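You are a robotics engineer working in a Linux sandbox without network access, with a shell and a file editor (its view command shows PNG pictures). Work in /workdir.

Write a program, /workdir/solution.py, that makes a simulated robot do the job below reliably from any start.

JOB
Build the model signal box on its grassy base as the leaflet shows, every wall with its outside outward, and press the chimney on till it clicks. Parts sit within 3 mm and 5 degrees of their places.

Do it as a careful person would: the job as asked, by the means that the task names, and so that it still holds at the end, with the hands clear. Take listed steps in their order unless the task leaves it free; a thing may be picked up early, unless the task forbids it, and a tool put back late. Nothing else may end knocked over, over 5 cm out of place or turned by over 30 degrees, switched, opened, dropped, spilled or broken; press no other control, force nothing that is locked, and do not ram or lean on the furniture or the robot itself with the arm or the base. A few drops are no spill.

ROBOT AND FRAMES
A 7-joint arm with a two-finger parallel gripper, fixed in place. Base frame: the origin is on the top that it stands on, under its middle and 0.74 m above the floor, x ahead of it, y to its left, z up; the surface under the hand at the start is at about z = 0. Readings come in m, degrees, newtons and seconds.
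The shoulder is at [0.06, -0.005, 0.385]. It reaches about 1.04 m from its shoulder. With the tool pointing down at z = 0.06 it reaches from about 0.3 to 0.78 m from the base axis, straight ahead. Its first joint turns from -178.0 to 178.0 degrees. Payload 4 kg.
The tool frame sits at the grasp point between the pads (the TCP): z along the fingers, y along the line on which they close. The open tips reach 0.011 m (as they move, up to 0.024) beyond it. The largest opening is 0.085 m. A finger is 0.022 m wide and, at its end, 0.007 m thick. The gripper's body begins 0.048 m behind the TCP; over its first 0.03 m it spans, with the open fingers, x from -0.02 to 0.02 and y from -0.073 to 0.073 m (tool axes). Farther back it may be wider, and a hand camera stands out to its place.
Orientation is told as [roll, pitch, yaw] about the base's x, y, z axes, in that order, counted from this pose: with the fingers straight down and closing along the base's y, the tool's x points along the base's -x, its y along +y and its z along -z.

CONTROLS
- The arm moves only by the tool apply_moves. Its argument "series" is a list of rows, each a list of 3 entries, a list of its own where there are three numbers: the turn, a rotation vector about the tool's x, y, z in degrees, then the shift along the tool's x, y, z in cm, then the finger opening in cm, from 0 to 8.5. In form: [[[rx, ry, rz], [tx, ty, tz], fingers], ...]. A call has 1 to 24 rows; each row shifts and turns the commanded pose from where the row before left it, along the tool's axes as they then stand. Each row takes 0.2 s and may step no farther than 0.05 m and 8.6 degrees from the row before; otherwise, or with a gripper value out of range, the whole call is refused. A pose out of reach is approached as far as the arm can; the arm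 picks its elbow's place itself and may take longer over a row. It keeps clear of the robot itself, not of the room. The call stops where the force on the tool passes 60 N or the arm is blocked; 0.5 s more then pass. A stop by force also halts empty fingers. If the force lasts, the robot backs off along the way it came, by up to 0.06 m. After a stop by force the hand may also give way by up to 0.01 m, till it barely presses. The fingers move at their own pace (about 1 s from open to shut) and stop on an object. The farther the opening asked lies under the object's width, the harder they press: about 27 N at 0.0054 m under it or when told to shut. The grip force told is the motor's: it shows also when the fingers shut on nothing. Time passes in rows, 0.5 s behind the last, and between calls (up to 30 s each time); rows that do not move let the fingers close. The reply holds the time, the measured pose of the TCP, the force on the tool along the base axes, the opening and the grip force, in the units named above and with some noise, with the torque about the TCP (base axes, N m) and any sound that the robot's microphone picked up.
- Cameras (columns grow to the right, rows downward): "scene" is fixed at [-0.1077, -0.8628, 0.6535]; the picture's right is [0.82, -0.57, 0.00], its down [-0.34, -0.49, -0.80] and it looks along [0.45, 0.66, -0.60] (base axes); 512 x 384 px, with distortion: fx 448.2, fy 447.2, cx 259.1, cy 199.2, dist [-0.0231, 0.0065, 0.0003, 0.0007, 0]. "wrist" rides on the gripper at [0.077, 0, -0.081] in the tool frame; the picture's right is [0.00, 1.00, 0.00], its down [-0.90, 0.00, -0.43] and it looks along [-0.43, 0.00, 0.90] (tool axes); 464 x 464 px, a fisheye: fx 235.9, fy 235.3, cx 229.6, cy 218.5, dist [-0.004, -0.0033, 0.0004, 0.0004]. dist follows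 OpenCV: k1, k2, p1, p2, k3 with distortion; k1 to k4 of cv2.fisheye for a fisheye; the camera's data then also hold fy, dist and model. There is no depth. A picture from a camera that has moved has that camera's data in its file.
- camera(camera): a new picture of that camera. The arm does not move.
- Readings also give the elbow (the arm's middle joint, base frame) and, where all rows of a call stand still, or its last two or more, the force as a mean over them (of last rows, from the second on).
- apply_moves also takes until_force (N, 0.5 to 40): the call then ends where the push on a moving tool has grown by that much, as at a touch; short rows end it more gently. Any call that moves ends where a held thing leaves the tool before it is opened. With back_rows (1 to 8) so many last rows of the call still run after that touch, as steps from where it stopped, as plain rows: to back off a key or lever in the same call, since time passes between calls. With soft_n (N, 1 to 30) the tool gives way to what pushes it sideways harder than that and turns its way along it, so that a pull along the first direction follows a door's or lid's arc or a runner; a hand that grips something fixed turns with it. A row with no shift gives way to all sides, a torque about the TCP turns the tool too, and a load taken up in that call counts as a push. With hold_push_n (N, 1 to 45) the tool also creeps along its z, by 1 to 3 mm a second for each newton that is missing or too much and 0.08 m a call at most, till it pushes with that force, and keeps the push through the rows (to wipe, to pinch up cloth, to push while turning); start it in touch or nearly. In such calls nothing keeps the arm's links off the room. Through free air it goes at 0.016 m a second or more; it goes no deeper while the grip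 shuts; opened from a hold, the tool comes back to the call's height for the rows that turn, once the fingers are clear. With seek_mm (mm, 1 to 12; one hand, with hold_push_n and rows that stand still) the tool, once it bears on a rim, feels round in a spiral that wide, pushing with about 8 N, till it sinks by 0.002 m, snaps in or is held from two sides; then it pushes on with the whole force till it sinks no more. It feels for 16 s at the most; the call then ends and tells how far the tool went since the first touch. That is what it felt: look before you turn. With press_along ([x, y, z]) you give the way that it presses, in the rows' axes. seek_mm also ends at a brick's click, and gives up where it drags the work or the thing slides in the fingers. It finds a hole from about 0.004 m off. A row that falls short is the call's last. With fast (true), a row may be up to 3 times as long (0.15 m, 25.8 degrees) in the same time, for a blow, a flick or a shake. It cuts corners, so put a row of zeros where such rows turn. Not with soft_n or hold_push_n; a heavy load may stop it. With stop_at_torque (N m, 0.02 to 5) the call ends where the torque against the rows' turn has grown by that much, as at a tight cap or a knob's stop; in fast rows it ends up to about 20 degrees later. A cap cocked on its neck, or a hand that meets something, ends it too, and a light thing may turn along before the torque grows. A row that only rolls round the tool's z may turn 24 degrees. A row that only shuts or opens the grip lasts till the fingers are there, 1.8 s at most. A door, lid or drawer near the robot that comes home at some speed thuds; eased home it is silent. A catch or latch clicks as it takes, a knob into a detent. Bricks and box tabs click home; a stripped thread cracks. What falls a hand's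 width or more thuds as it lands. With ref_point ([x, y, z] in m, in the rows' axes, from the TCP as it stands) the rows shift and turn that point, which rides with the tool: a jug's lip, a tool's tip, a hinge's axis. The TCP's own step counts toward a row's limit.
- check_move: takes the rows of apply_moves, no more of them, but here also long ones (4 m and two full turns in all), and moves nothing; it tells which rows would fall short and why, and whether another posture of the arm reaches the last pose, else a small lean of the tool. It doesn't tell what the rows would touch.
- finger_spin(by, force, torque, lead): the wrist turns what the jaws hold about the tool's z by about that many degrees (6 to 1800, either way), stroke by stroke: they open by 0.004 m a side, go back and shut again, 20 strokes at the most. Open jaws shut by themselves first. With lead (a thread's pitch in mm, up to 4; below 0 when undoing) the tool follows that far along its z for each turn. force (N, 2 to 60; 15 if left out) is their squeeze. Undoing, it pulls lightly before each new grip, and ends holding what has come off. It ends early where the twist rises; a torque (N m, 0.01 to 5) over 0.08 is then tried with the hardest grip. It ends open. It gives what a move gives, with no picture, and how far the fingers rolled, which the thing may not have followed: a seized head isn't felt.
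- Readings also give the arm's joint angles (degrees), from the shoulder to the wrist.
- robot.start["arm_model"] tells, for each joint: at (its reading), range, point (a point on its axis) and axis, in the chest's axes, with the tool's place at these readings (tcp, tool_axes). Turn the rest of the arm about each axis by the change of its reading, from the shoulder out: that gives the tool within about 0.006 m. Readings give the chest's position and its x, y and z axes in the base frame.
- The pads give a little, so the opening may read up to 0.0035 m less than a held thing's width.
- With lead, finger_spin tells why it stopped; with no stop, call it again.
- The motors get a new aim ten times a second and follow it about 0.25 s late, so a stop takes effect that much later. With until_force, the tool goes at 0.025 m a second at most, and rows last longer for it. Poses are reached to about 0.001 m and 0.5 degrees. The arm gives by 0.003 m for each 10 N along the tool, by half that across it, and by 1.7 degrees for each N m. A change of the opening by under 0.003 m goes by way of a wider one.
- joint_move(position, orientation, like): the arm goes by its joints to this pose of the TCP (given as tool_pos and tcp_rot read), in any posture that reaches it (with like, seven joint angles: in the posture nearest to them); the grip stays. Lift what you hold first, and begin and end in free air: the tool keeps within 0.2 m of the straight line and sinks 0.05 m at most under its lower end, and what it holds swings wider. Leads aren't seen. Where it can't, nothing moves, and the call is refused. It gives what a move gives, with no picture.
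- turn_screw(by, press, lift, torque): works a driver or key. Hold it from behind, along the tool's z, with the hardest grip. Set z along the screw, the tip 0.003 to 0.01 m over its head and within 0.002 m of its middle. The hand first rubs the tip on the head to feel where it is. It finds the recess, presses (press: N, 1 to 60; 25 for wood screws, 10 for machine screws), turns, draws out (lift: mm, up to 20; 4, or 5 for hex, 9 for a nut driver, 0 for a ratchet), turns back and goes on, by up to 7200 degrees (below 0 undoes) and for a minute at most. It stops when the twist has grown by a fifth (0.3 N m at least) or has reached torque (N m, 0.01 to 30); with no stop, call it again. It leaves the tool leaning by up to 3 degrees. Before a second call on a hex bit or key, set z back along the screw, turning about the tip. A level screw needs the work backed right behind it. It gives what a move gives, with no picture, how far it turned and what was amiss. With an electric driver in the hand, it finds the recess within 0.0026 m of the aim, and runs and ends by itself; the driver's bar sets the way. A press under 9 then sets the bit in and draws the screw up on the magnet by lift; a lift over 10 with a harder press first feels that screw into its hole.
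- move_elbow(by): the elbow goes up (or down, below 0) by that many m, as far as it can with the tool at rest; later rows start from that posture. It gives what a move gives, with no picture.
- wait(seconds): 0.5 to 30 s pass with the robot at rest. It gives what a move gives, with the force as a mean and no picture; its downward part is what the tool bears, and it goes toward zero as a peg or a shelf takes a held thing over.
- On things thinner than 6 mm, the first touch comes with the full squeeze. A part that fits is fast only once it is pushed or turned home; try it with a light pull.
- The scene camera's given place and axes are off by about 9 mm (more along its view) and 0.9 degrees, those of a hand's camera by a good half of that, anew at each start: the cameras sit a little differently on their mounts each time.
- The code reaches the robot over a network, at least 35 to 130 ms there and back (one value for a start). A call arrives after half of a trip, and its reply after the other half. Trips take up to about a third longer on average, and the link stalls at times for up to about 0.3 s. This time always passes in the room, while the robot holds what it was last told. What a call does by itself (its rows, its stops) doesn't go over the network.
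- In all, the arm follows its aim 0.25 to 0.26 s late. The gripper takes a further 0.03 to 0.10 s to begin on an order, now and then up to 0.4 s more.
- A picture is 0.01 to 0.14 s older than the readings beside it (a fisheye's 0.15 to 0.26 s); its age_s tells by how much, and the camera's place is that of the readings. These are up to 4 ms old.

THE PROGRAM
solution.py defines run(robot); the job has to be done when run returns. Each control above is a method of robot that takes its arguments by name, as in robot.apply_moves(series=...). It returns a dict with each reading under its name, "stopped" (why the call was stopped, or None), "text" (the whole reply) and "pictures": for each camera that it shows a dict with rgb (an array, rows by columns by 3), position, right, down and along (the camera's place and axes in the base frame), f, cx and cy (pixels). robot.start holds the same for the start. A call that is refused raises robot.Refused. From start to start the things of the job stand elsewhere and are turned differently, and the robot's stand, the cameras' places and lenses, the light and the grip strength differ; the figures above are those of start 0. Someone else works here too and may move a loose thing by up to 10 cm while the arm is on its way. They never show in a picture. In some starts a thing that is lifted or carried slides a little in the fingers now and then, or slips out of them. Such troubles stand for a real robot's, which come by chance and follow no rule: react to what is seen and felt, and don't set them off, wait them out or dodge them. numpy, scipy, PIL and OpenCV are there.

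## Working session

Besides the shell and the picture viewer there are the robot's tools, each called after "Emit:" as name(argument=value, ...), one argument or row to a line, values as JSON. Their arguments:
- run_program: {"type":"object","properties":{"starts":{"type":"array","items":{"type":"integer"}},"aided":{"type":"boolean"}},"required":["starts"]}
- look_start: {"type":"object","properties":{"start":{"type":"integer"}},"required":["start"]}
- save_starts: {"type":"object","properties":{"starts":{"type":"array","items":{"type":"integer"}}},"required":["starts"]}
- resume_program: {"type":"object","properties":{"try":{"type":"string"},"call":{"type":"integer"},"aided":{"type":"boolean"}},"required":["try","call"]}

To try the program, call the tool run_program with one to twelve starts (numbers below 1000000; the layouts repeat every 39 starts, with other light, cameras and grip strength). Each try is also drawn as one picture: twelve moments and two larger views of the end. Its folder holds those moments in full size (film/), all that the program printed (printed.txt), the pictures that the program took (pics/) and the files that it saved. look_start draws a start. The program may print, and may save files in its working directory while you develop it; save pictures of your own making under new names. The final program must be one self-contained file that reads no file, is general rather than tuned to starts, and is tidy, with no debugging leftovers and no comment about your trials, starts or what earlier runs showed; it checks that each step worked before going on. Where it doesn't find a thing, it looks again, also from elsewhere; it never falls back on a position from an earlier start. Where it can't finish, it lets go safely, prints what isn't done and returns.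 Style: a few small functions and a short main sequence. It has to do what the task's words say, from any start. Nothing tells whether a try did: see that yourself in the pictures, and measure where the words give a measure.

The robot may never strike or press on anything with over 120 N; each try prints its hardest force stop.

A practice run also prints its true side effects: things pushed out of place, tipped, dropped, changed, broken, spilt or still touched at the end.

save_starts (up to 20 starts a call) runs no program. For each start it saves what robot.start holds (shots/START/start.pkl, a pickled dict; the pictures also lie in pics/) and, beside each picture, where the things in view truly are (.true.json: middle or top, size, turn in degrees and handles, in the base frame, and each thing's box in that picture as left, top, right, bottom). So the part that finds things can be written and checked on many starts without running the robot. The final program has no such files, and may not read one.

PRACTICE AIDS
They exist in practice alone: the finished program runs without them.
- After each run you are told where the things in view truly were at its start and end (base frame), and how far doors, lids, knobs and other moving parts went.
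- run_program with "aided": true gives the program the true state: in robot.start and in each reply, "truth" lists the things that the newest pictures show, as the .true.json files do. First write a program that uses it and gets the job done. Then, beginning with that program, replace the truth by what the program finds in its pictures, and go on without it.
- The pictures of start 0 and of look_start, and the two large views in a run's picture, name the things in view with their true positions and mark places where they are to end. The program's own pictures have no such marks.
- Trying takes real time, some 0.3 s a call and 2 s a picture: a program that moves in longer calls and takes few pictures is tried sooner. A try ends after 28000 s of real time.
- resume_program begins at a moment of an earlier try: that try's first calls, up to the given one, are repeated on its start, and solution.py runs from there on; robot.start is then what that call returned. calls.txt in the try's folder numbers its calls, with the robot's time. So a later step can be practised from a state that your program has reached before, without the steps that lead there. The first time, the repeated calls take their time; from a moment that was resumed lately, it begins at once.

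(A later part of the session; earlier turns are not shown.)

```bash
cd /workdir && cat src/10_geom.py >/dev/null; cat src/30_view.py src/32_colour.py src/35_edges.py src/37_find.py
```

```text
# ---------------------------------------------------------------- pictures

class View:
    """A picture of the hand camera. Its place is the tool's place times the mount, which all views share."""
    mount = np.eye(4)

    def __init__(self, picture, tool, opening, load=()):
        self.rgb, self.tool = picture['rgb'], tool
        self.carried = [(hand(opening), tool), *((shape, tool @ T) for shape, T in load)]
        self.focal = np.array([picture['f'], picture['fy']])
        self.centre = np.array([picture['cx'], picture['cy']])
        self.bend = np.r_[picture['dist'][::-1], 1]

    @property
    def camera(self):
        return self.tool @ View.mount

    def lens(self, points):
        """Pixels of points that are given in the camera's frame."""
        off = np.hypot(points[..., 0], points[..., 1]) + 1e-6
        angle = np.arctan2(off, points[..., 2])
        return points[..., :2] * (angle * np.polyval(self.bend, angle ** 2) / off)[..., None] * self.focal + self.centre

    def project(self, points):
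        return self.lens(moved(inv(self.camera), points))

    def rays(self, pixels):
        """Directions, in the base frame, in which these pixels look."""
        flat = (pixels - self.centre) / self.focal
        angle = bent = norm(flat, axis=-1, keepdims=True) + 1e-9
        for _ in range(3):
            angle = bent / np.polyval(self.bend, angle ** 2)
        return np.concatenate([flat / bent * np.sin(angle), np.cos(angle)], -1) @ self.camera[:3, :3].T

    def shows(self, pixels):
        """Which pixels lie in the picture and in its lit circle."""
        size = np.array(self.rgb.shape[1::-1])
        return ((pixels > 2) & (pixels < size - 3)).all(-1) & (norm(pixels - self.centre, axis=-1) < 1.02 * self.focal[0])

    def trace(self, pixels, things):
        """Depth, colour and face normal of what these pixels should show of the things, the hand and the table."""
        eye, rays = self.camera[:3, 3], self.rays(pixels)
        depth = eye[2] / np.maximum(-rays[:, 2], 1e-3)
        colour, normal = np.zeros(len(rays), int), np.tile([0., 0, 1], (len(rays), 1))
        for shape, T in [*things, *self.carried]:
            offset = moved(T, shape.middle[None])[0] - eye
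            near = np.flatnonzero((rays @ offset > np.sqrt(max(offset @ offset - shape.radius ** 2, 0)))
                                  | (norm(offset) < shape.radius))
            if len(near):
                d, face = shape.cast(moved(inv(T), eye[None])[0], rays[near] @ T[:3, :3])
                hit = d < depth[near]
                near, face = near[hit], face[hit]
                depth[near], colour[near], normal[near] = d[hit], shape.colours[face], shape.planes[face, :3] @ T[:3, :3].T
        return depth, colour, normal


TONES = np.array([[1 / 3, 1, 0], [1 / 3, -1, -1], [1 / 3, 0, 1]])


def likelihood(tones, colour):
    *numbers, light, hue = COLOURS[COLOUR_NAMES[colour]]
    root = np.linalg.cholesky(np.outer(numbers[3:], numbers[3:]) + np.diag([light, hue, hue]) ** 2)
    off = np.float32(inv(root)) @ np.float32(tones - numbers[:3]).T
    return np.maximum(-3.5 * np.log1p((off ** 2).sum(0) / 4) - np.log(np.diag(root)).sum(), -1)


def lattice(low, high, step):
    return np.stack(np.meshgrid(*(np.arange(a, b, step) for a, b in zip(low, high))), -1).astype(np.float32)


class Evidence:
    """How much better the pixels of a view fit a shape's colours than they fit the things that are known."""

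    def __init__(self, view, shape, things, around=None):
        self.view, self.shape = view, shape
        size = np.array(view.rgb.shape[1::-1])
        self.low, high = np.zeros(2), size
        if around is not None:
            pixels = view.project(around)
            self.low, high = np.clip(pixels.min(0), 0, size - 8).round(), np.clip(pixels.max(0), 8, size)
        self.step = max(1, np.sqrt(np.prod(high - self.low)) / 230)
        self.pixels = lattice(self.low, high, self.step)
        flat, grid = self.pixels.reshape(-1, 2), self.pixels.shape[:2]
        self.rays = view.rays(flat)
        self.depth, colour, normal = view.trace(flat, things)
        self.points = view.camera[:3, 3] + self.rays * self.depth[:, None]
        rgb = cv2.remap(cv2.GaussianBlur(view.rgb.astype(np.float32), (0, 0), .4 * self.step), self.pixels, None, cv2.INTER_LINEAR)
        tones = np.log(rgb.reshape(-1, 3) / self.white(things) + .05) @ TONES

        def near(mask, width):
            return cv2.dilate(np.uint8(mask).reshape(grid), np.ones((width, width))).ravel() > 0

        fits = np.array([likelihood(tones, k) for k in range(len(COLOURS))])
        doubt = np.array([np.where(near(colour == k, 3), 0, 4.) for k in range(len(COLOURS))])
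        doubt[BLACK, near((normal[:, 2] < .5) & (colour != HAND), 5)] *= .25
        gain = np.clip(fits - (fits - doubt).max(0), -3, 4 * ~near((colour == PAPER) | (colour == HAND), 5))
        blurred = np.array([cv2.dilate(g.reshape(grid), np.ones((3, 3))).ravel() - 4.5 for g in gain])
        self.gain = np.float32(np.maximum(gain, blurred) * view.shows(flat) * (fits.max(0) > -1) * (self.points[:, 0] > -80))

    def white(self, things):
        """The table top's colour in this picture: the commonest greyish hue where bare table should be."""
        view = self.view
        pixels = lattice((0, 0), view.rgb.shape[1::-1], 8).reshape(-1, 2)
        depth, colour, _ = view.trace(pixels, things)
        bare = (colour == 0) & view.shows(pixels)
        points = (view.camera[:3, 3] + view.rays(pixels) * depth[:, None])[bare]
        rgb = cv2.blur(view.rgb, (3, 3))[tuple(pixels[bare].astype(int).T[::-1])] + 1.
        hue = (np.log(rgb) @ TONES)[:, 1:]
        alike = norm(hue[:, None] - hue[::5], axis=2) < .025
        votes = np.where(norm(points, axis=1) < 550, 1, .1) * (norm(hue - (.06, -.14), axis=1) < .12) @ alike
        return np.median(rgb[alike[:, votes.argmax()]], 0)

    def rough(self, poses, count):
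        """The gain of many poses at once, from some points on the shape's faces."""
        every = int(len(self.shape.points) / count) + 1
        face, area = self.shape.face[::every], self.shape.area[::every] * every
        seen = (inv(self.view.camera) @ poses).astype(np.float32)
        points = moved(seen, self.shape.points[::every].astype(np.float32))
        far = norm(points, axis=2)
        height = inv(seen)[:, :, 3] @ self.shape.planes[face].T
        x, y = np.moveaxis(((self.view.lens(points) - self.low) / self.step + .5).astype(int), 2, 0)
        rows, columns = self.pixels.shape[:2]
        inside = (x >= 0) & (x < columns) & (y >= 0) & (y < rows)
        at = (y * columns + x) * inside
        weight = area * np.maximum(height, 0) / far ** 3 * (inside & (far < self.depth[at] + 8))
        return (self.gain[self.shape.colours[face], at] * weight).sum(1) * self.view.focal.prod()

    def exact(self, T):
        """The gain of one pose and the number of pixels that show it."""
        pixels = self.view.project(moved(T, self.shape.corners))
        flat = self.pixels.reshape(-1, 2)
        at = np.flatnonzero(((flat > pixels.min(0) - 8) & (flat < pixels.max(0) + 8)).all(1) & self.view.shows(flat))
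        depth, face = self.shape.cast(moved(inv(T), self.view.camera[None, :3, 3])[0], self.rays[at] @ T[:3, :3])
        hit = depth < self.depth[at] + 3
        return np.array([self.gain[self.shape.colours[face[hit]], at[hit]].sum(), hit.sum()]) * self.step ** 2

    def spots(self, count):
        """Places on the table or on known things where much of the shape's colour lies."""
        width = self.shape.radius * self.view.focal[0] / self.view.camera[2, 3] / self.step / 2.5
        gain = self.gain[np.unique(self.shape.colours)].max(0).clip(0) * (norm(self.points, axis=1) < 1000)
        gain = cv2.GaussianBlur(gain.reshape(self.pixels.shape[:2]) ** 2, (0, 0), width)
        peaks = np.flatnonzero((gain == cv2.dilate(gain, np.ones((7, 7)))) & (gain > .3))
        return self.points[peaks[np.argsort(-gain.flat[peaks])[:count]]]


def climb(evidence, poses, play, rounds):
    """Improves poses by trial and error, each by itself, within a play along and about the base's axes.
    Each round is (how many of the best to keep, trials for each, share of the play). Gives them best first."""
    random, middle = np.random.default_rng(len(poses)), evidence[0].shape.middle
    for keep, trials, share in rounds:
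        poses = poses[:keep, None]
        steps = random.normal(size=(len(poses), trials, 6)) * play * share * (np.arange(trials) > 0)[:, None]
        nudges = twist(steps.reshape(-1, 6)).reshape(-1, trials, 4, 4)
        centres = moved(poses, middle[None])
        nudges[..., :3, 3] += (centres - centres @ np.swapaxes(nudges[..., :3, :3], -1, -2))[:, :, 0]
        tried = nudges @ poses
        gain = sum(e.rough(tried.reshape(-1, 4, 4), 100 / share ** .8) for e in evidence).reshape(-1, trials)
        poses = tried[np.arange(len(tried)), gain.argmax(1)][np.argsort(-gain.max(1))]
    return poses


@functools.cache
def rests(name):
    """The ways in which a thing may lie, with its middle over the origin; upright comes first."""
    shape, ways = SHAPES[name], []
    for x, y in (0, 0), (90, 0), (-90, 0), (0, 90), (0, -90), (180, 0):
        T = pose(x=x, y=y) @ pose(-shape.middle)
        corners = moved(T, shape.corners)
        foot = corners[corners[:, 2] < corners[:, 2].min() + 1.2]
        if not ways or (shape.radius < 75 and np.ptp(foot[:, :2], axis=0).min() > .25 * np.ptp(corners[:, 2])):
            ways.append(pose((0, 0, -foot[:, 2].min())) @ T)
    return ways




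def edge_marks(view, shape, T, things, reach):
    """Points on a thing's visible edges, the pixels where the picture has them, the ways across, and which were found."""
    eye = view.camera[:3, 3]
    points, along, f, g = shape.edges
    facing = shape.planes @ inv(T) @ np.r_[eye, 1] > 0
    sharp = (shape.planes[f, :3] * shape.planes[g, :3]).sum(1) < .88
    keep = np.flatnonzero(((facing[f] != facing[g]) | (facing[f] & sharp)) & view.shows(view.project(moved(T, points))))
    keep = keep[::len(keep) // 500 + 1]
    points, pixels = points[keep], view.project(moved(T, points[keep]))
    along = view.project(moved(T, points + along[keep])) - pixels
    across = unit(along[:, ::-1]) * (1, -1)
    probes = pixels + across * np.array([-1.8, -.5, .5, 1.8])[:, None, None]
    depth, colour, normal = view.trace(probes.reshape(-1, 2), [(shape, T), *things])
    looks = np.c_[colour, normal].reshape(4, -1, 4)
    change = norm(np.diff(looks, axis=0), axis=2) > .5
    keep = (change[1] & ~change[0] & ~change[2] & (norm(along, axis=1) > .15) & (looks[:, :, 0] != HAND).all(0)
            & (depth.reshape(4, -1)[1:3].min(0) > norm(moved(T, points) - eye, axis=1) - 4))
    points, pixels, across, along = points[keep], pixels[keep], across[keep], unit(along[keep])
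    if not keep.any():
        return points, pixels, across, keep[keep]
    steps = np.arange(-reach - 1, reach + 1.1, .5)
    grid = (pixels[:, None] + across[:, None] * steps[:, None]).astype(np.float32)
    image = view.rgb.astype(np.float32)
    profile = sum(cv2.remap(image, grid + np.float32(s * along[:, None]), None, cv2.INTER_CUBIC) for s in (-1.5, 0, 1.5)) / 3
    slope = norm(profile[:, 2:] - profile[:, :-2], axis=2)
    steps = steps[2:-2]
    best = (slope[:, 1:-1] * np.exp(-(steps / reach) ** 2 / 3)).argmax(1)
    rows = np.arange(len(best))
    a, b, c = (slope[rows, best + i] for i in range(3))
    found = (b >= np.maximum(a, c)) & (b > .06 * (profile[rows, best + 2].mean(1) + 15))
    offset = steps[best] + np.clip((a - c) / (a - 2 * b + c - 1e-6), -1, 1) / 4
    return points, pixels + across * offset[:, None], across, found


def align(shape, placed, count, views, things, reaches):
    """Lays a thing's edges on those in the pictures. Its pose is a function of some numbers that are about 1 at most.
    Gives the pose and the share of its edges that were found in place."""
    def misses(v):
        T = placed(v)
        return np.concatenate([((view.project(moved(T, points[found])) - pixels[found]) * across[found]).sum(1)
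                               for view, (points, pixels, across, found) in zip(views, marks)])

    v = np.zeros(count)
    for reach in reaches:
        marks = [edge_marks(view, shape, placed(v), things, reach) for view in views]
        for _ in range(4):
            miss = misses(v)
            slopes = np.stack([misses(v + step) - miss for step in np.eye(count) / 100], 1) * 100
            weighted = slopes.T / (1 + (4 * miss / reach) ** 2)
            v -= np.linalg.solve(weighted @ slopes + np.eye(count), weighted @ miss + v)
    return placed(v), (np.abs(misses(v)) < .7).sum() / (sum(len(mark[0]) for mark in marks) + 10)


def fit_edges(shape, T, views, things, play, reaches=(3, 2, 1.5, 1.5)):
    """Refines a pose. The play says how far it may be off, along and about the thing's own axes."""
    centre = pose(shape.middle)
    return align(shape, lambda v: T @ centre @ twist(v * play) @ inv(centre), 6, views, things, reaches)


def calibrate(shape, T, views, things):
    """Sets the camera's mount so that several views agree on the pose of a thing that lies level."""
    mount = View.mount

    def placed(v):
        View.mount = mount @ twist(v[:6] * (5, 5, 5, .5, .5, .5))
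        return T @ pose((5 * v[6], 5 * v[7], 0), z=2 * v[8])

    return align(shape, placed, 9, views, things, (16, 14, 12, 9, 7, 5, 3, 2, 1.5, 1.5))


# ---------------------------------------------------------------- finding things

Sighting = collections.namedtuple('Sighting', 'pose merit colours edges')


def convincing(sighting):
    return sighting.colours > .7 and sighting.edges > .4


def evidence_near(name, T, views, things, margin=10):
    shape = SHAPES[name]
    ball = (shape.radius + margin) * unit(np.array(list(itertools.product((-1, 0, 1), repeat=3))))
    return [Evidence(view, shape, things, moved(T, shape.middle + ball)) for view in views]


def sighting(T, edges, evidence, trust=1.):
    """A pose with its merit, its gain for each pixel and the share of its edges that were found."""
    gain, area = sum(e.exact(T) for e in evidence)
    return Sighting(T, trust * gain * edges ** 2, gain / (area + 20), edges)


def rested(shape, T, things):
    """The pose in which a thing that is about at T comes to rest on the table or on other things."""
    points = moved(T, np.vstack([shape.points[shape.planes[shape.face, :3] @ T[2, :3] < -.5], shape.corners]))
    centre, support = moved(T, shape.centre[None])[0], np.zeros(len(points))
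    eye = centre + (0, 0, 2000)
    rays = unit(points - eye)
    for other, P in things:
        if norm((moved(P, other.middle[None])[0] - centre)[:2]) < other.radius + shape.radius:
            top = eye[2] + rays[:, 2] * other.cast(moved(inv(P), eye[None])[0], rays @ P[:3, :3])[0]
            support = np.where((top > support) & (top < points[:, 2] + 4), top, support)
    x, y, _ = (points - centre).T
    rise, *tilt = linprog([1, 0, 0], np.c_[x * 0 - 1, -y, x], points[:, 2] - support,
                          bounds=[(None, None), (-.2, .2), (-.2, .2)]).x
    return twist([*(centre + (0, 0, rise)), *np.degrees(tilt), 0]) @ pose(-centre) @ T


def slide(shape, T, views, things, reaches=(3, 2, 1.5), play=2):
    """Refines a pose by shifting it level and turning it about the vertical."""
    middle = moved(T, shape.middle[None])[0]
    return align(shape, lambda v: pose(middle + (play * v[0], play * v[1], 0), z=3 * v[2]) @ pose(-middle) @ T,
                 3, views, things, reaches)


def judged(T, evidence, things):
    """The better of two fits near T: one that is free, and one that rests on what is under it and is trusted more."""
    shape, views = evidence[0].shape, [e.view for e in evidence]
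    free = sighting(*fit_edges(shape, T, views, things, np.array((2, 2, 2, 3, 3, 3))), evidence, .55)
    T = free.pose
    for _ in range(2):
        T, edges = slide(shape, rested(shape, T, things), views, things)
    return max(free, sighting(T, edges, evidence), key=lambda s: s.merit)


def settle_big(T, evidence, things):
    """The best sighting near T of a big thing that lies flat on the table."""
    shape, views = evidence[0].shape, [e.view for e in evidence]
    T = pose((*T[:2, 3], 0), z=np.degrees(np.arctan2(T[1, 0], T[0, 0])))
    fits = [slide(shape, T @ pose((x, 0, 0)), views, things, (14, 12, 10, 8, 5, 3, 2), 8) for x in (0, -25, 25)]
    return sighting(*max(fits, key=lambda fit: fit[1]), evidence)


def settle_wall(name, T, views, things):
    """The best sighting of a wall that stands in a slot, where it may have slid along or leant over."""
    fits = []
    for leaning in 0, -8, 8:
        if all(edges < .6 for _, edges in fits):
            fits += [fit_edges(SHAPES[name], T @ pose((x, 0, 0), x=leaning), views, things, (3, .7, .1, 2, .1, 1))
                     for x in (0, -6, 6, -12, 12)]
    return sighting(*max(fits, key=lambda fit: fit[1]), evidence_near(name, T, views, things))


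def settle(name, T, views, things, play=6):
    """The sighting that fits these views best, among the poses near T and their look-alikes."""
    shape, evidence = SHAPES[name], evidence_near(name, T, views, things, 3 * play)
    low = max(moved(T, shape.corners)[:, 2].min(), 0)
    ground = pose((*moved(T, shape.middle[None])[0, :2], low))
    along = T[:3, np.argmax(np.ptp(shape.corners, axis=0) * (np.abs(T[2, :3]) < .7))]
    yaw = np.degrees(np.arctan2(along[1], along[0]))
    poses = np.array([ground @ pose(z=yaw + turn) @ rest for rest in rests(name) for turn in range(0, 360, 90)])
    heights = {0, 6} if low < 10 else {moved(rested(shape, poses[0], things), shape.corners)[:, 2].min()}
    tilt = min(6, 200 / shape.radius)
    rounds = [(48, 30, 1), (25, 30, .7), (12, 30, .7), (12, 30, .5), (8, 30, .5), (8, 30, .3), (5, 30, .3), (4, 30, .2), (3, 30, .1)]
    level = climb(evidence, np.vstack([pose((0, 0, z - low)) @ poses for z in heights]), np.array([play, play, 0, 0, 0, 2 * tilt]), rounds)
    leaning = climb(evidence, np.vstack([[T], poses]), np.array([play, play, 5, tilt, tilt, 2 * tilt]), rounds)
    best = max((judged(T, evidence, things) for T in [*level, *leaning]), key=lambda s: s.merit)
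    twin = judged(best.pose @ pose(shape.middle, z=180) @ pose(-shape.middle), evidence, things)
    return twin if twin.colours > best.colours and twin.edges > .8 * best.edges else best


def search(name, views, things, shunned=()):
    """The best sighting of a thing anywhere in these views, away from the shunned places, or None."""
    shape = SHAPES[name]
    evidence = [Evidence(view, shape, things) for view in views]
    spots = [spot for e in evidence for spot in e.spots(5) if all(norm(spot - point) > 30 for point in shunned)]
    turns = np.array([pose(z=yaw) @ rest for rest in rests(name) for yaw in range(0, 360, 30)])
    play = np.array([1, 1, 0, 0, 0, 0]) * (8 + shape.radius / 4) + (0, 0, 0, 0, 0, 15)
    rough = []
    while spots:
        same = norm(np.subtract(spots, spots[0]), axis=1) < 15 + shape.radius / 2
        poses = np.vstack([pose(spot) @ turns for spot in np.array(spots)[same]])
        rounds = [(400, 6, 1), (40, 12, 1), (20, 16, .6), (10, 20, .4), (6, 30, .25), (4, 30, .15), (3, 30, .08), (2, 30, .04)]
        T = climb(evidence, poses, play, rounds)[0]
        rough.append((sum(e.exact(T)[0] for e in evidence), T))
        spots = list(np.array(spots)[~same])
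    found = []
    for gain, T in sorted(rough, key=lambda pair: -pair[0])[:5]:
        if gain > 0 and not (found and convincing(found[-1]) and found[-1].edges > .55):
            found.append(settle(name, T, views, things) if shape.radius < 120 else settle_big(T, evidence, things))
    return max(found, key=lambda s: s.merit * s.edges, default=None)


def room_corner(views, things):
    """Where the walls of the room meet: the corner of the quadrant that holds the most table and the least wall."""
    steps, gain = np.arange(-1000, 1500, 10), 0
    for view in views:
        e = Evidence(view, SHAPES['room'], things)
        x, y, z = e.points.T
        gain += np.histogram2d(x, y, [steps, steps], weights=e.gain[PAPER] * (z < 1))[0]
    return pose((*steps[list(np.unravel_index(gain.cumsum(0).cumsum(1).argmin(), gain.shape))] + 10, 0))
```

```bash
cd /workdir && cat src/50_arm.py src/60_plan.py
```

```text
# ---------------------------------------------------------------- the arm

DOWN = pose(y=180)
SLIDE = 26  # how far a part may slide down in the fingers


class Trouble(Exception):
    """A step did not work."""


def raised(T, by):
    return pose((0, 0, by)) @ T


def lean(T):
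    """How far the tool points off the vertical."""
    return np.degrees(np.arccos(np.clip(-T[..., 2, 2], -1, 1)))


def polar(T):
    """Tool poses as the wrist's bearing, radius and height, the tool's yaw from that bearing, and its tilt."""
    x, y, z = np.moveaxis(T[..., :3, 3] - WRIST * T[..., :3, 2] - SHOULDER, -1, 0)
    bearing, yaw = np.degrees(np.arctan2([y, -T[..., 1, 0] - T[..., 0, 1]], [x, T[..., 1, 1] - T[..., 0, 0]]))
    tilt = lean(T) / (norm(T[..., :2, 2], axis=-1) + 1e-9)
    return np.array([bearing, np.hypot(x, y), z, (yaw - bearing) % 360, T[..., 1, 2] * tilt, -T[..., 0, 2] * tilt])


def from_polar(bearing, radius, z, yaw, *tilt):
    wrist = pose(SHOULDER, z=bearing) @ (radius, 0, z, 1)
    return twist([*wrist[:3], *tilt, 0]) @ pose(z=bearing + yaw) @ DOWN @ pose((0, 0, WRIST))


def reachable(T):
    """Whether the elbow and the wrist joints allow these tool poses."""
    bearing, radius, z, yaw = polar(T)[:4]
    span, turn = np.hypot(radius, z), np.radians(bearing)
    droop = np.arccos(np.clip((span ** 2 + 314.4 ** 2 - 420.8 ** 2) / (2 * 314.4 * span), -1, 1)) - np.arctan2(z, radius)
    bend = np.cos(droop) * (np.cos(turn) * T[..., 0, 2] + np.sin(turn) * T[..., 1, 2]) - np.sin(droop) * T[..., 2, 2]
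    return (radius > 252) & (span < 716) & (abs(yaw - 180) < 160) & (abs(bearing) < 125) & (bend > -.26)


def line(A, B, step=45):
    """Poses along the straight line from A to B."""
    v = untwist(inv(A) @ B)
    n = int(max(norm(v[:3]) / step, norm(v[3:]) / 8)) + 1
    return [A @ twist(v * i / n) for i in range(1, n + 1)]


def swing(A, B):
    """Poses from A to B round the robot, so that the wrist stays in reach and within its turning range."""
    a, b = polar(A), polar(B)
    for n in itertools.count(len(line(A, B))):
        path = [from_polar(*q) for q in np.linspace(a, b, n + 1)]
        if all(np.less(apart(P, Q), (48, 8.4)).all() for P, Q in zip(path, path[1:])):
            return path[1:]


def gap(points, things, least):
    """How near these points come to the things, where that is less than the given distance."""
    low, high = points.min(0) - least, points.max(0) + least
    for shape, T in things:
        bounds = moved(T, shape.bounds)
        if (bounds.max(0) > low).all() and (bounds.min(0) < high).all():
            own = (points - T[:3, 3]) @ T[:3, :3]
            own = own[(np.abs(own - shape.middle) < shape.bounds[-1] - shape.middle + max(least, 0)).all(1)]
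            least = shape.distance(own).min(initial=least) if len(own) else least
    return least


def clear(T, opening, things, margin, load=(), every=2):
    """Whether the hand at T and its load, even if that has slid down, keep this far from the things and the table."""
    fingers = hand(round(opening))
    parts = [(moved(T, HAND_BODY.points[::every]), margin + 4),
             (moved(T, np.vstack([fingers.points[::every], fingers.corners])), margin),
             *((moved(raised(T @ P, -by), shape.points[::5]), room) for shape, P in load for by, room in ((0, margin), (SLIDE, 1)))]
    return all(gap(points, things, room) >= room and points[:, 2].min() >= min(room, 2) for points, room in parts)


class Arm:
    """Moves the tool through poses and keeps the last readings."""

    def __init__(self, robot):
        self.robot, self.load, self.hold, self.heard = robot, [], None, ''
        self.note(robot.start)
        self.aim, self.opening = self.tool, min(85, self.width)
        picture = robot.start['pictures']['wrist']
        axes = Rotation.from_matrix(np.c_[picture['right'], picture['down'], picture['along']]).as_rotvec(degrees=True)
        View.mount = inv(self.tool) @ twist([*np.multiply(picture['position'], 1000), *axes])

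    def note(self, reply):
        roll, pitch, yaw = reply['tcp_rot']
        self.tool = pose(np.multiply(reply['tool_pos'], 1000), z=yaw, y=pitch, x=roll) @ DOWN
        self.width = reply['gripper_width'] * 1000
        self.heard += str(reply.get('heard') or '')

    def follow(self, path, rest=0, **options):
        """Goes through the poses and rests for some rows. Tells whether nothing stopped it."""
        path = [self.aim, *path]
        path += path[-1:] * rest
        moves = [untwist(inv(A) @ B) for A, B in zip(path, path[1:])]
        rows = [[v[3:].tolist(), (v[:3] / 10).tolist(), self.opening / 10] for v in moves]
        for i in range(0, len(rows), 24):
            reply = self.robot.apply_moves(series=rows[i:i + 24], **options)
            self.note(reply)
            aim = path[min(i + 24, len(rows))]
            stopped = reply['stopped'] or np.greater(apart(aim, self.tool), (12, 5)).any()
            self.aim = self.tool if stopped else aim
            if self.load and abs(self.width - self.hold) > 2.5:
                self.hold = self.width
                raise Trouble('it has slipped')
            if stopped:
                return False
        return True

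    def creep(self, T, point=(0, 0, 0), within=.35):
        """Brings the tool, and above all a point that rides with it, to a pose that is near.
        The arm rounds its aims, so they are shifted by what is missing till the tool is near enough."""
        for share in 1, 1, .7, .6, .6, .5:
            here, there = moved(np.array([self.tool, T]), np.array([point], float))[:, 0]
            turn = Rotation.from_matrix(T[:3, :3] @ self.tool[:3, :3].T).as_rotvec(degrees=True)
            turn *= norm(turn) > .42
            if norm((there - here) * (1, 1, .3)) < within and not turn.any():
                break
            aim = twist(np.r_[here + share * (there - here), share * turn]) @ pose(-here) @ self.aim
            if not self.follow(line(self.aim, aim), rest=1):
                raise Trouble('the hand met something')

    def feel(self, shift, force, step=1., rest=0):
        """Moves in small steps till the force has grown by so much. Tells whether it has."""
        count = int(np.ceil(norm(shift) / step))
        path = [pose(np.multiply(shift, i / count)) @ self.aim for i in range(1, count + 1)]
        return not self.follow(path, rest, until_force=force)

    def grip(self, opening):
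        self.load, self.opening = [], float(np.clip(opening, 0, 85))
        self.follow([], rest=1)
        self.hold = self.width

    def travel(self, goal, things):
        """Goes to the goal by the lowest way that is clear and above all loose things, and feels its way down from there."""
        opening = max(self.width, self.opening)
        points = np.vstack([hand(round(opening)).corners, *(moved(P, shape.corners) for shape, P in self.load)])
        for height in range(82, 360, 12):
            up, over = (raised(T, max(0, height - moved(T, points)[:, 2].min())) for T in (self.aim, goal))
            path = swing(up, over)
            if all(clear(T, opening, things, 14, self.load, 4) for T in [up, *path]):
                break
        if not self.follow(path if up[2, 3] == self.aim[2, 3] else line(self.aim, up) + path, rest=2):
            raise Trouble('the arm was stopped on its way')
        if over[2, 3] > goal[2, 3] and self.feel(goal[:3, 3] - over[:3, 3], 7, 15, rest=2):
            raise Trouble('the hand met something')

    def look(self):
        return View(self.robot.camera(camera='wrist')['pictures']['wrist'], self.tool, round(max(self.width, 0)), self.load)


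# ---------------------------------------------------------------- planning

# The leaflet's order. Each part has the part that takes it, its pose there, and how far above that it first meets it.
PLACES = {
    'staircase': ('base', pose((-113, 11.2, 18)), 3),
    'locking frame': ('base', pose((0, 0, 18)), 3),
    'plain short wall': ('base', pose((-65, 0, 18), z=-90), 56),
    'plain long wall': ('base', pose((0, 42, 18), z=180), 56),
    'brick door wall': ('base', pose((65, 0, 18), z=90), 56),
    'windowed wall': ('base', pose((0, -42, 18)), 56),
    'floor': ('base', pose((0, 0, 74)), 5),
    'stove': ('floor', pose((38, 18, 6)), 5),
    'lever frame': ('floor', pose((-8, -20, 6)), 3),
    'boarded door wall': ('floor', pose((-65, 0, 6), z=-90), 50),
    'long boarded wall': ('floor', pose((0, 42, 6), z=180), 50),
    'short glazed wall': ('floor', pose((65, 0, 6), z=90), 50),
    'long glazed wall': ('floor', pose((0, -42, 6)), 50),
    'roof': ('floor', pose((0, 0, 50)), 7),
    'chimney': ('roof', pose((42, 32, 25)), 6),
}
ALIKE = {'locking frame': 180, 'chimney': 90, 'stove': 15}
# Pairs of faces to hold: their turn about z, the width between them, their middle and their size.
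HANDLES = {
    'staircase': [(0, 22, (10, 0, 35), (28, 24)), (90, 70, (0, 0, 3), (22, 6))],
    'locking frame': [(0, 18.2, (0, 0, 16), (40, 20)), (90, 70, (0, 0, 13), (18, 26))],
    'lever frame': [(0, 13.8, (0, 0, 7), (40, 14)), (90, 60, (0, 0, 7), (14, 14))],
    'floor': [(0, 14, (-6, 13, 17), (36, 20))],
    'roof': [(0, 14.5, (0, 0, 40), (40, 16))],
    'stove': [(0, 16, (0, 0, 14), (6, 20))],
    'chimney': [(0, 16, (0, 0, 17), (14, 22))],
    **{name: [(0, 5, (0, 0, 2 * SHAPES[name].middle[2] - 14), (56, 28))] for name in RACK_SLOTS},
}
Move = collections.namedtuple('Move', 'start goal grasp width opening release')


def things(world, *without):
    return [(SHAPES[name], T) for name, T in world.items() if name not in without]


def alike(name, T):
    """The poses in which a part looks the same as in this one."""
    return [T @ pose(z=turn) for turn in range(0, 360, ALIKE.get(name, 360))]


def place(world, name):
    host, T, _ = PLACES[name]
    return world[host] @ T


@functools.cache
def grasps(name):
    """Tool poses in a part's frame, their widths and costs. It is best if much of the pads touches, over the centre of mass."""
    pad = np.array([(x, 0, -z) for x in np.arange(-10, 11, 2.) for z in np.arange(1, 29, 2.)])
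    found = []
    for turn, width, middle, (length, height) in HANDLES[name]:
        handle = pose(middle, z=turn)
        centre = moved(inv(handle), SHAPES[name].centre[None])[0]
        for tilt, x, z in itertools.product(range(-180, 180, 6), np.linspace(-1, 1, 7) * min(length / 2 + 4, 18),
                                            np.linspace(-1, 1, 11) * (height / 2 + 3)):
            tips = pose((x, 0, z), y=180 + tilt)
            touch = moved(tips, pad)
            touch = touch[(np.abs(touch[:, 0]) <= length / 2) & (np.abs(touch[:, 2]) <= height / 2)]
            if len(touch) > 5:
                cost = 15 * np.log(len(pad) / len(touch)) + np.abs(touch.mean(0) - centre) @ (.8, 0, .2) + np.hypot(x, z) / 5
                found += [(handle @ tips @ pose((0, 0, -tip(width)), z=flip), width, cost + width / 3) for flip in (0, 180)]
    return [np.array(column) for column in zip(*found)]


def way_out(T):
    """The steepest direction in which the open fingers slide off what is between them."""
    return unit(np.array([0, 0, 1]) - T[2, 1] * T[:3, 1])


def possible(tools):
    """A quick test of tool poses: in reach, closing about level and off the table."""
    lowest = moved(tools, np.array([(11, 0, 16), (-11, 0, 16), (-45, 0, -80), (112, 0, -80)]))[..., 2].min(-1)
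    return reachable(tools) & reachable(raised(tools, 70)) & (abs(tools[..., 2, 1]) < .45) & (lowest > 0)


def opening_for(shape, T, grasp, width, others, margin):
    """The opening with which the hand can come to a part at T in this grasp, or leave it; None if there is none."""
    tool = T @ grasp
    for opening in np.minimum(width + np.array([12, 7] if margin > 1 else [4]), 85):
        if all(clear(pose(way_out(tool) * height) @ tool, opening, others, margin) for height in (0, 12, 30, 60)):
            return opening if clear(tool, opening, [(shape, T)], 1) else None


def moves(name, start, goals, others, steepest):
    """Yields ways to take a part with one grasp to one of some poses that differ in place and yaw, the best first."""
    tools, widths, costs = grasps(name)
    starts, goals, shape = np.array(alike(name, start)), np.array(goals), SHAPES[name]
    tilt, picks = lean(goals[0] @ tools), starts[:, None] @ tools
    drops = np.zeros((len(goals), len(tools)), bool)
    drops[:, tilt < steepest] = possible(goals[:, None] @ tools[tilt < steepest])
    costs = costs + lean(picks) ** 2 / 100 + tilt ** 2 / 70 + abs(polar(picks)[3] - 160) / 60 + 30 * abs(picks[..., 2, 1])
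    options = [(costs[i, j] + extra, i, j, margin) for i, j in np.argwhere(possible(picks) & drops.any(0) & (lean(picks) < 62))
               for margin, extra in ((4, 0), (2, 8), (1, 20))]
    options.sort()
    for k in np.unique(np.geomspace(1, len(options), 4000).astype(int)) if options else ():
        _, i, j, margin = options[k - 1]
        opening = opening_for(shape, starts[i], tools[j], widths[j], others, margin)
        for goal in sorted(goals[drops[:, j]], key=lambda T: abs(polar(T @ tools[j])[3] - 150)) if opening else ():
            release = opening_for(shape, goal, tools[j], widths[j], others, max(margin, 1.5))
            if release:
                yield Move(starts[i], goal, tools[j], widths[j], opening, release)


def stopovers(world, name):
    """Places where a part can wait for a new grasp: a wall in a free slot, others on the bare table."""
    others = things(world, name, 'rack')
    if name in RACK_SLOTS:
        slots = [world['rack'] @ pose((x, y, 6), z=turn) for x, y in RACK_SLOTS.values() for turn in (0, 180)]
        return [T for T in slots if gap(moved(T, SHAPES[name].points), others, 8) == 8]
    others = things(world, name)
    ring = np.array([(0, 0, 10)] + [pose(z=a)[:3, :3] @ (SHAPES[name].radius, 0, 10) for a in range(0, 360, 30)])
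    spots = [(x, y, 0) for x in range(100, 601, 40) for y in range(-680, 681, 40)
             if 400 < np.hypot(x - SHOULDER[0], y) < 560 and gap(ring + (x, y, 0), others, 50) == 50]
    spots.sort(key=lambda spot: norm(spot - world[name][:3, 3]))
    return [pose(spot, z=yaw) for spot in spots[:12:3] for yaw in range(0, 360, 30)]


def plan(world, name, stops):
    """The first move of a way that takes a part to its place with so many stopovers, or None."""
    others, start = things(world, name), world[name]
    if not stops:
        return next(moves(name, start, alike(name, place(world, name)), others, 50 if name in RACK_SLOTS else 27), None)
    rest = max(rests(name), key=lambda T: T[2, :3] @ start[2, :3]) if stops > 1 else np.eye(4)
    waits = [T @ rest for T in stopovers(world, name)]
    for move in itertools.islice(moves(name, start, waits, others, 62), 0, 40 // stops ** 2) if waits else ():
        if plan({**world, name: move.goal}, name, stops - 1):
            return move


def redirected(world, name, move, goals):
    """The move of a held part, changed to end at the first of these goals that its grasp allows."""
    for goal in goals:
        release = possible(goal @ move.grasp) and opening_for(SHAPES[name], goal, move.grasp, move.width, things(world), 1.5)
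        if release:
            return move._replace(goal=goal, release=release)
    raise Trouble('the hand cannot take it there')


def viewpoint(point, distance, things, cost):
    """The cheapest tool pose from which the camera sees a point, clear of the fingers, from about this distance."""
    tools = np.array([pose(point, z=yaw) @ DOWN @ pose(y=pitch, x=roll) @ pose(-View.mount[:3, 3] - far * pose(y=-18)[:3, 2])
                      for yaw in range(0, 360, 20) for pitch in range(-45, 46, 15) for roll in (-25, 0, 25)
                      for far in (distance, distance + 50)])
    for T in sorted(tools[reachable(tools)], key=lambda T: cost(T) + lean(T) + norm(T[:3, 3] - point) / 2):
        eye = moved(T, View.mount[None, :3, 3])[0]
        if clear(T, 85, things, 15, every=4) and gap(np.linspace(eye, point, 30)[:-8], things, 8) == 8:
            return T
    raise Trouble('there is no clear view')
```

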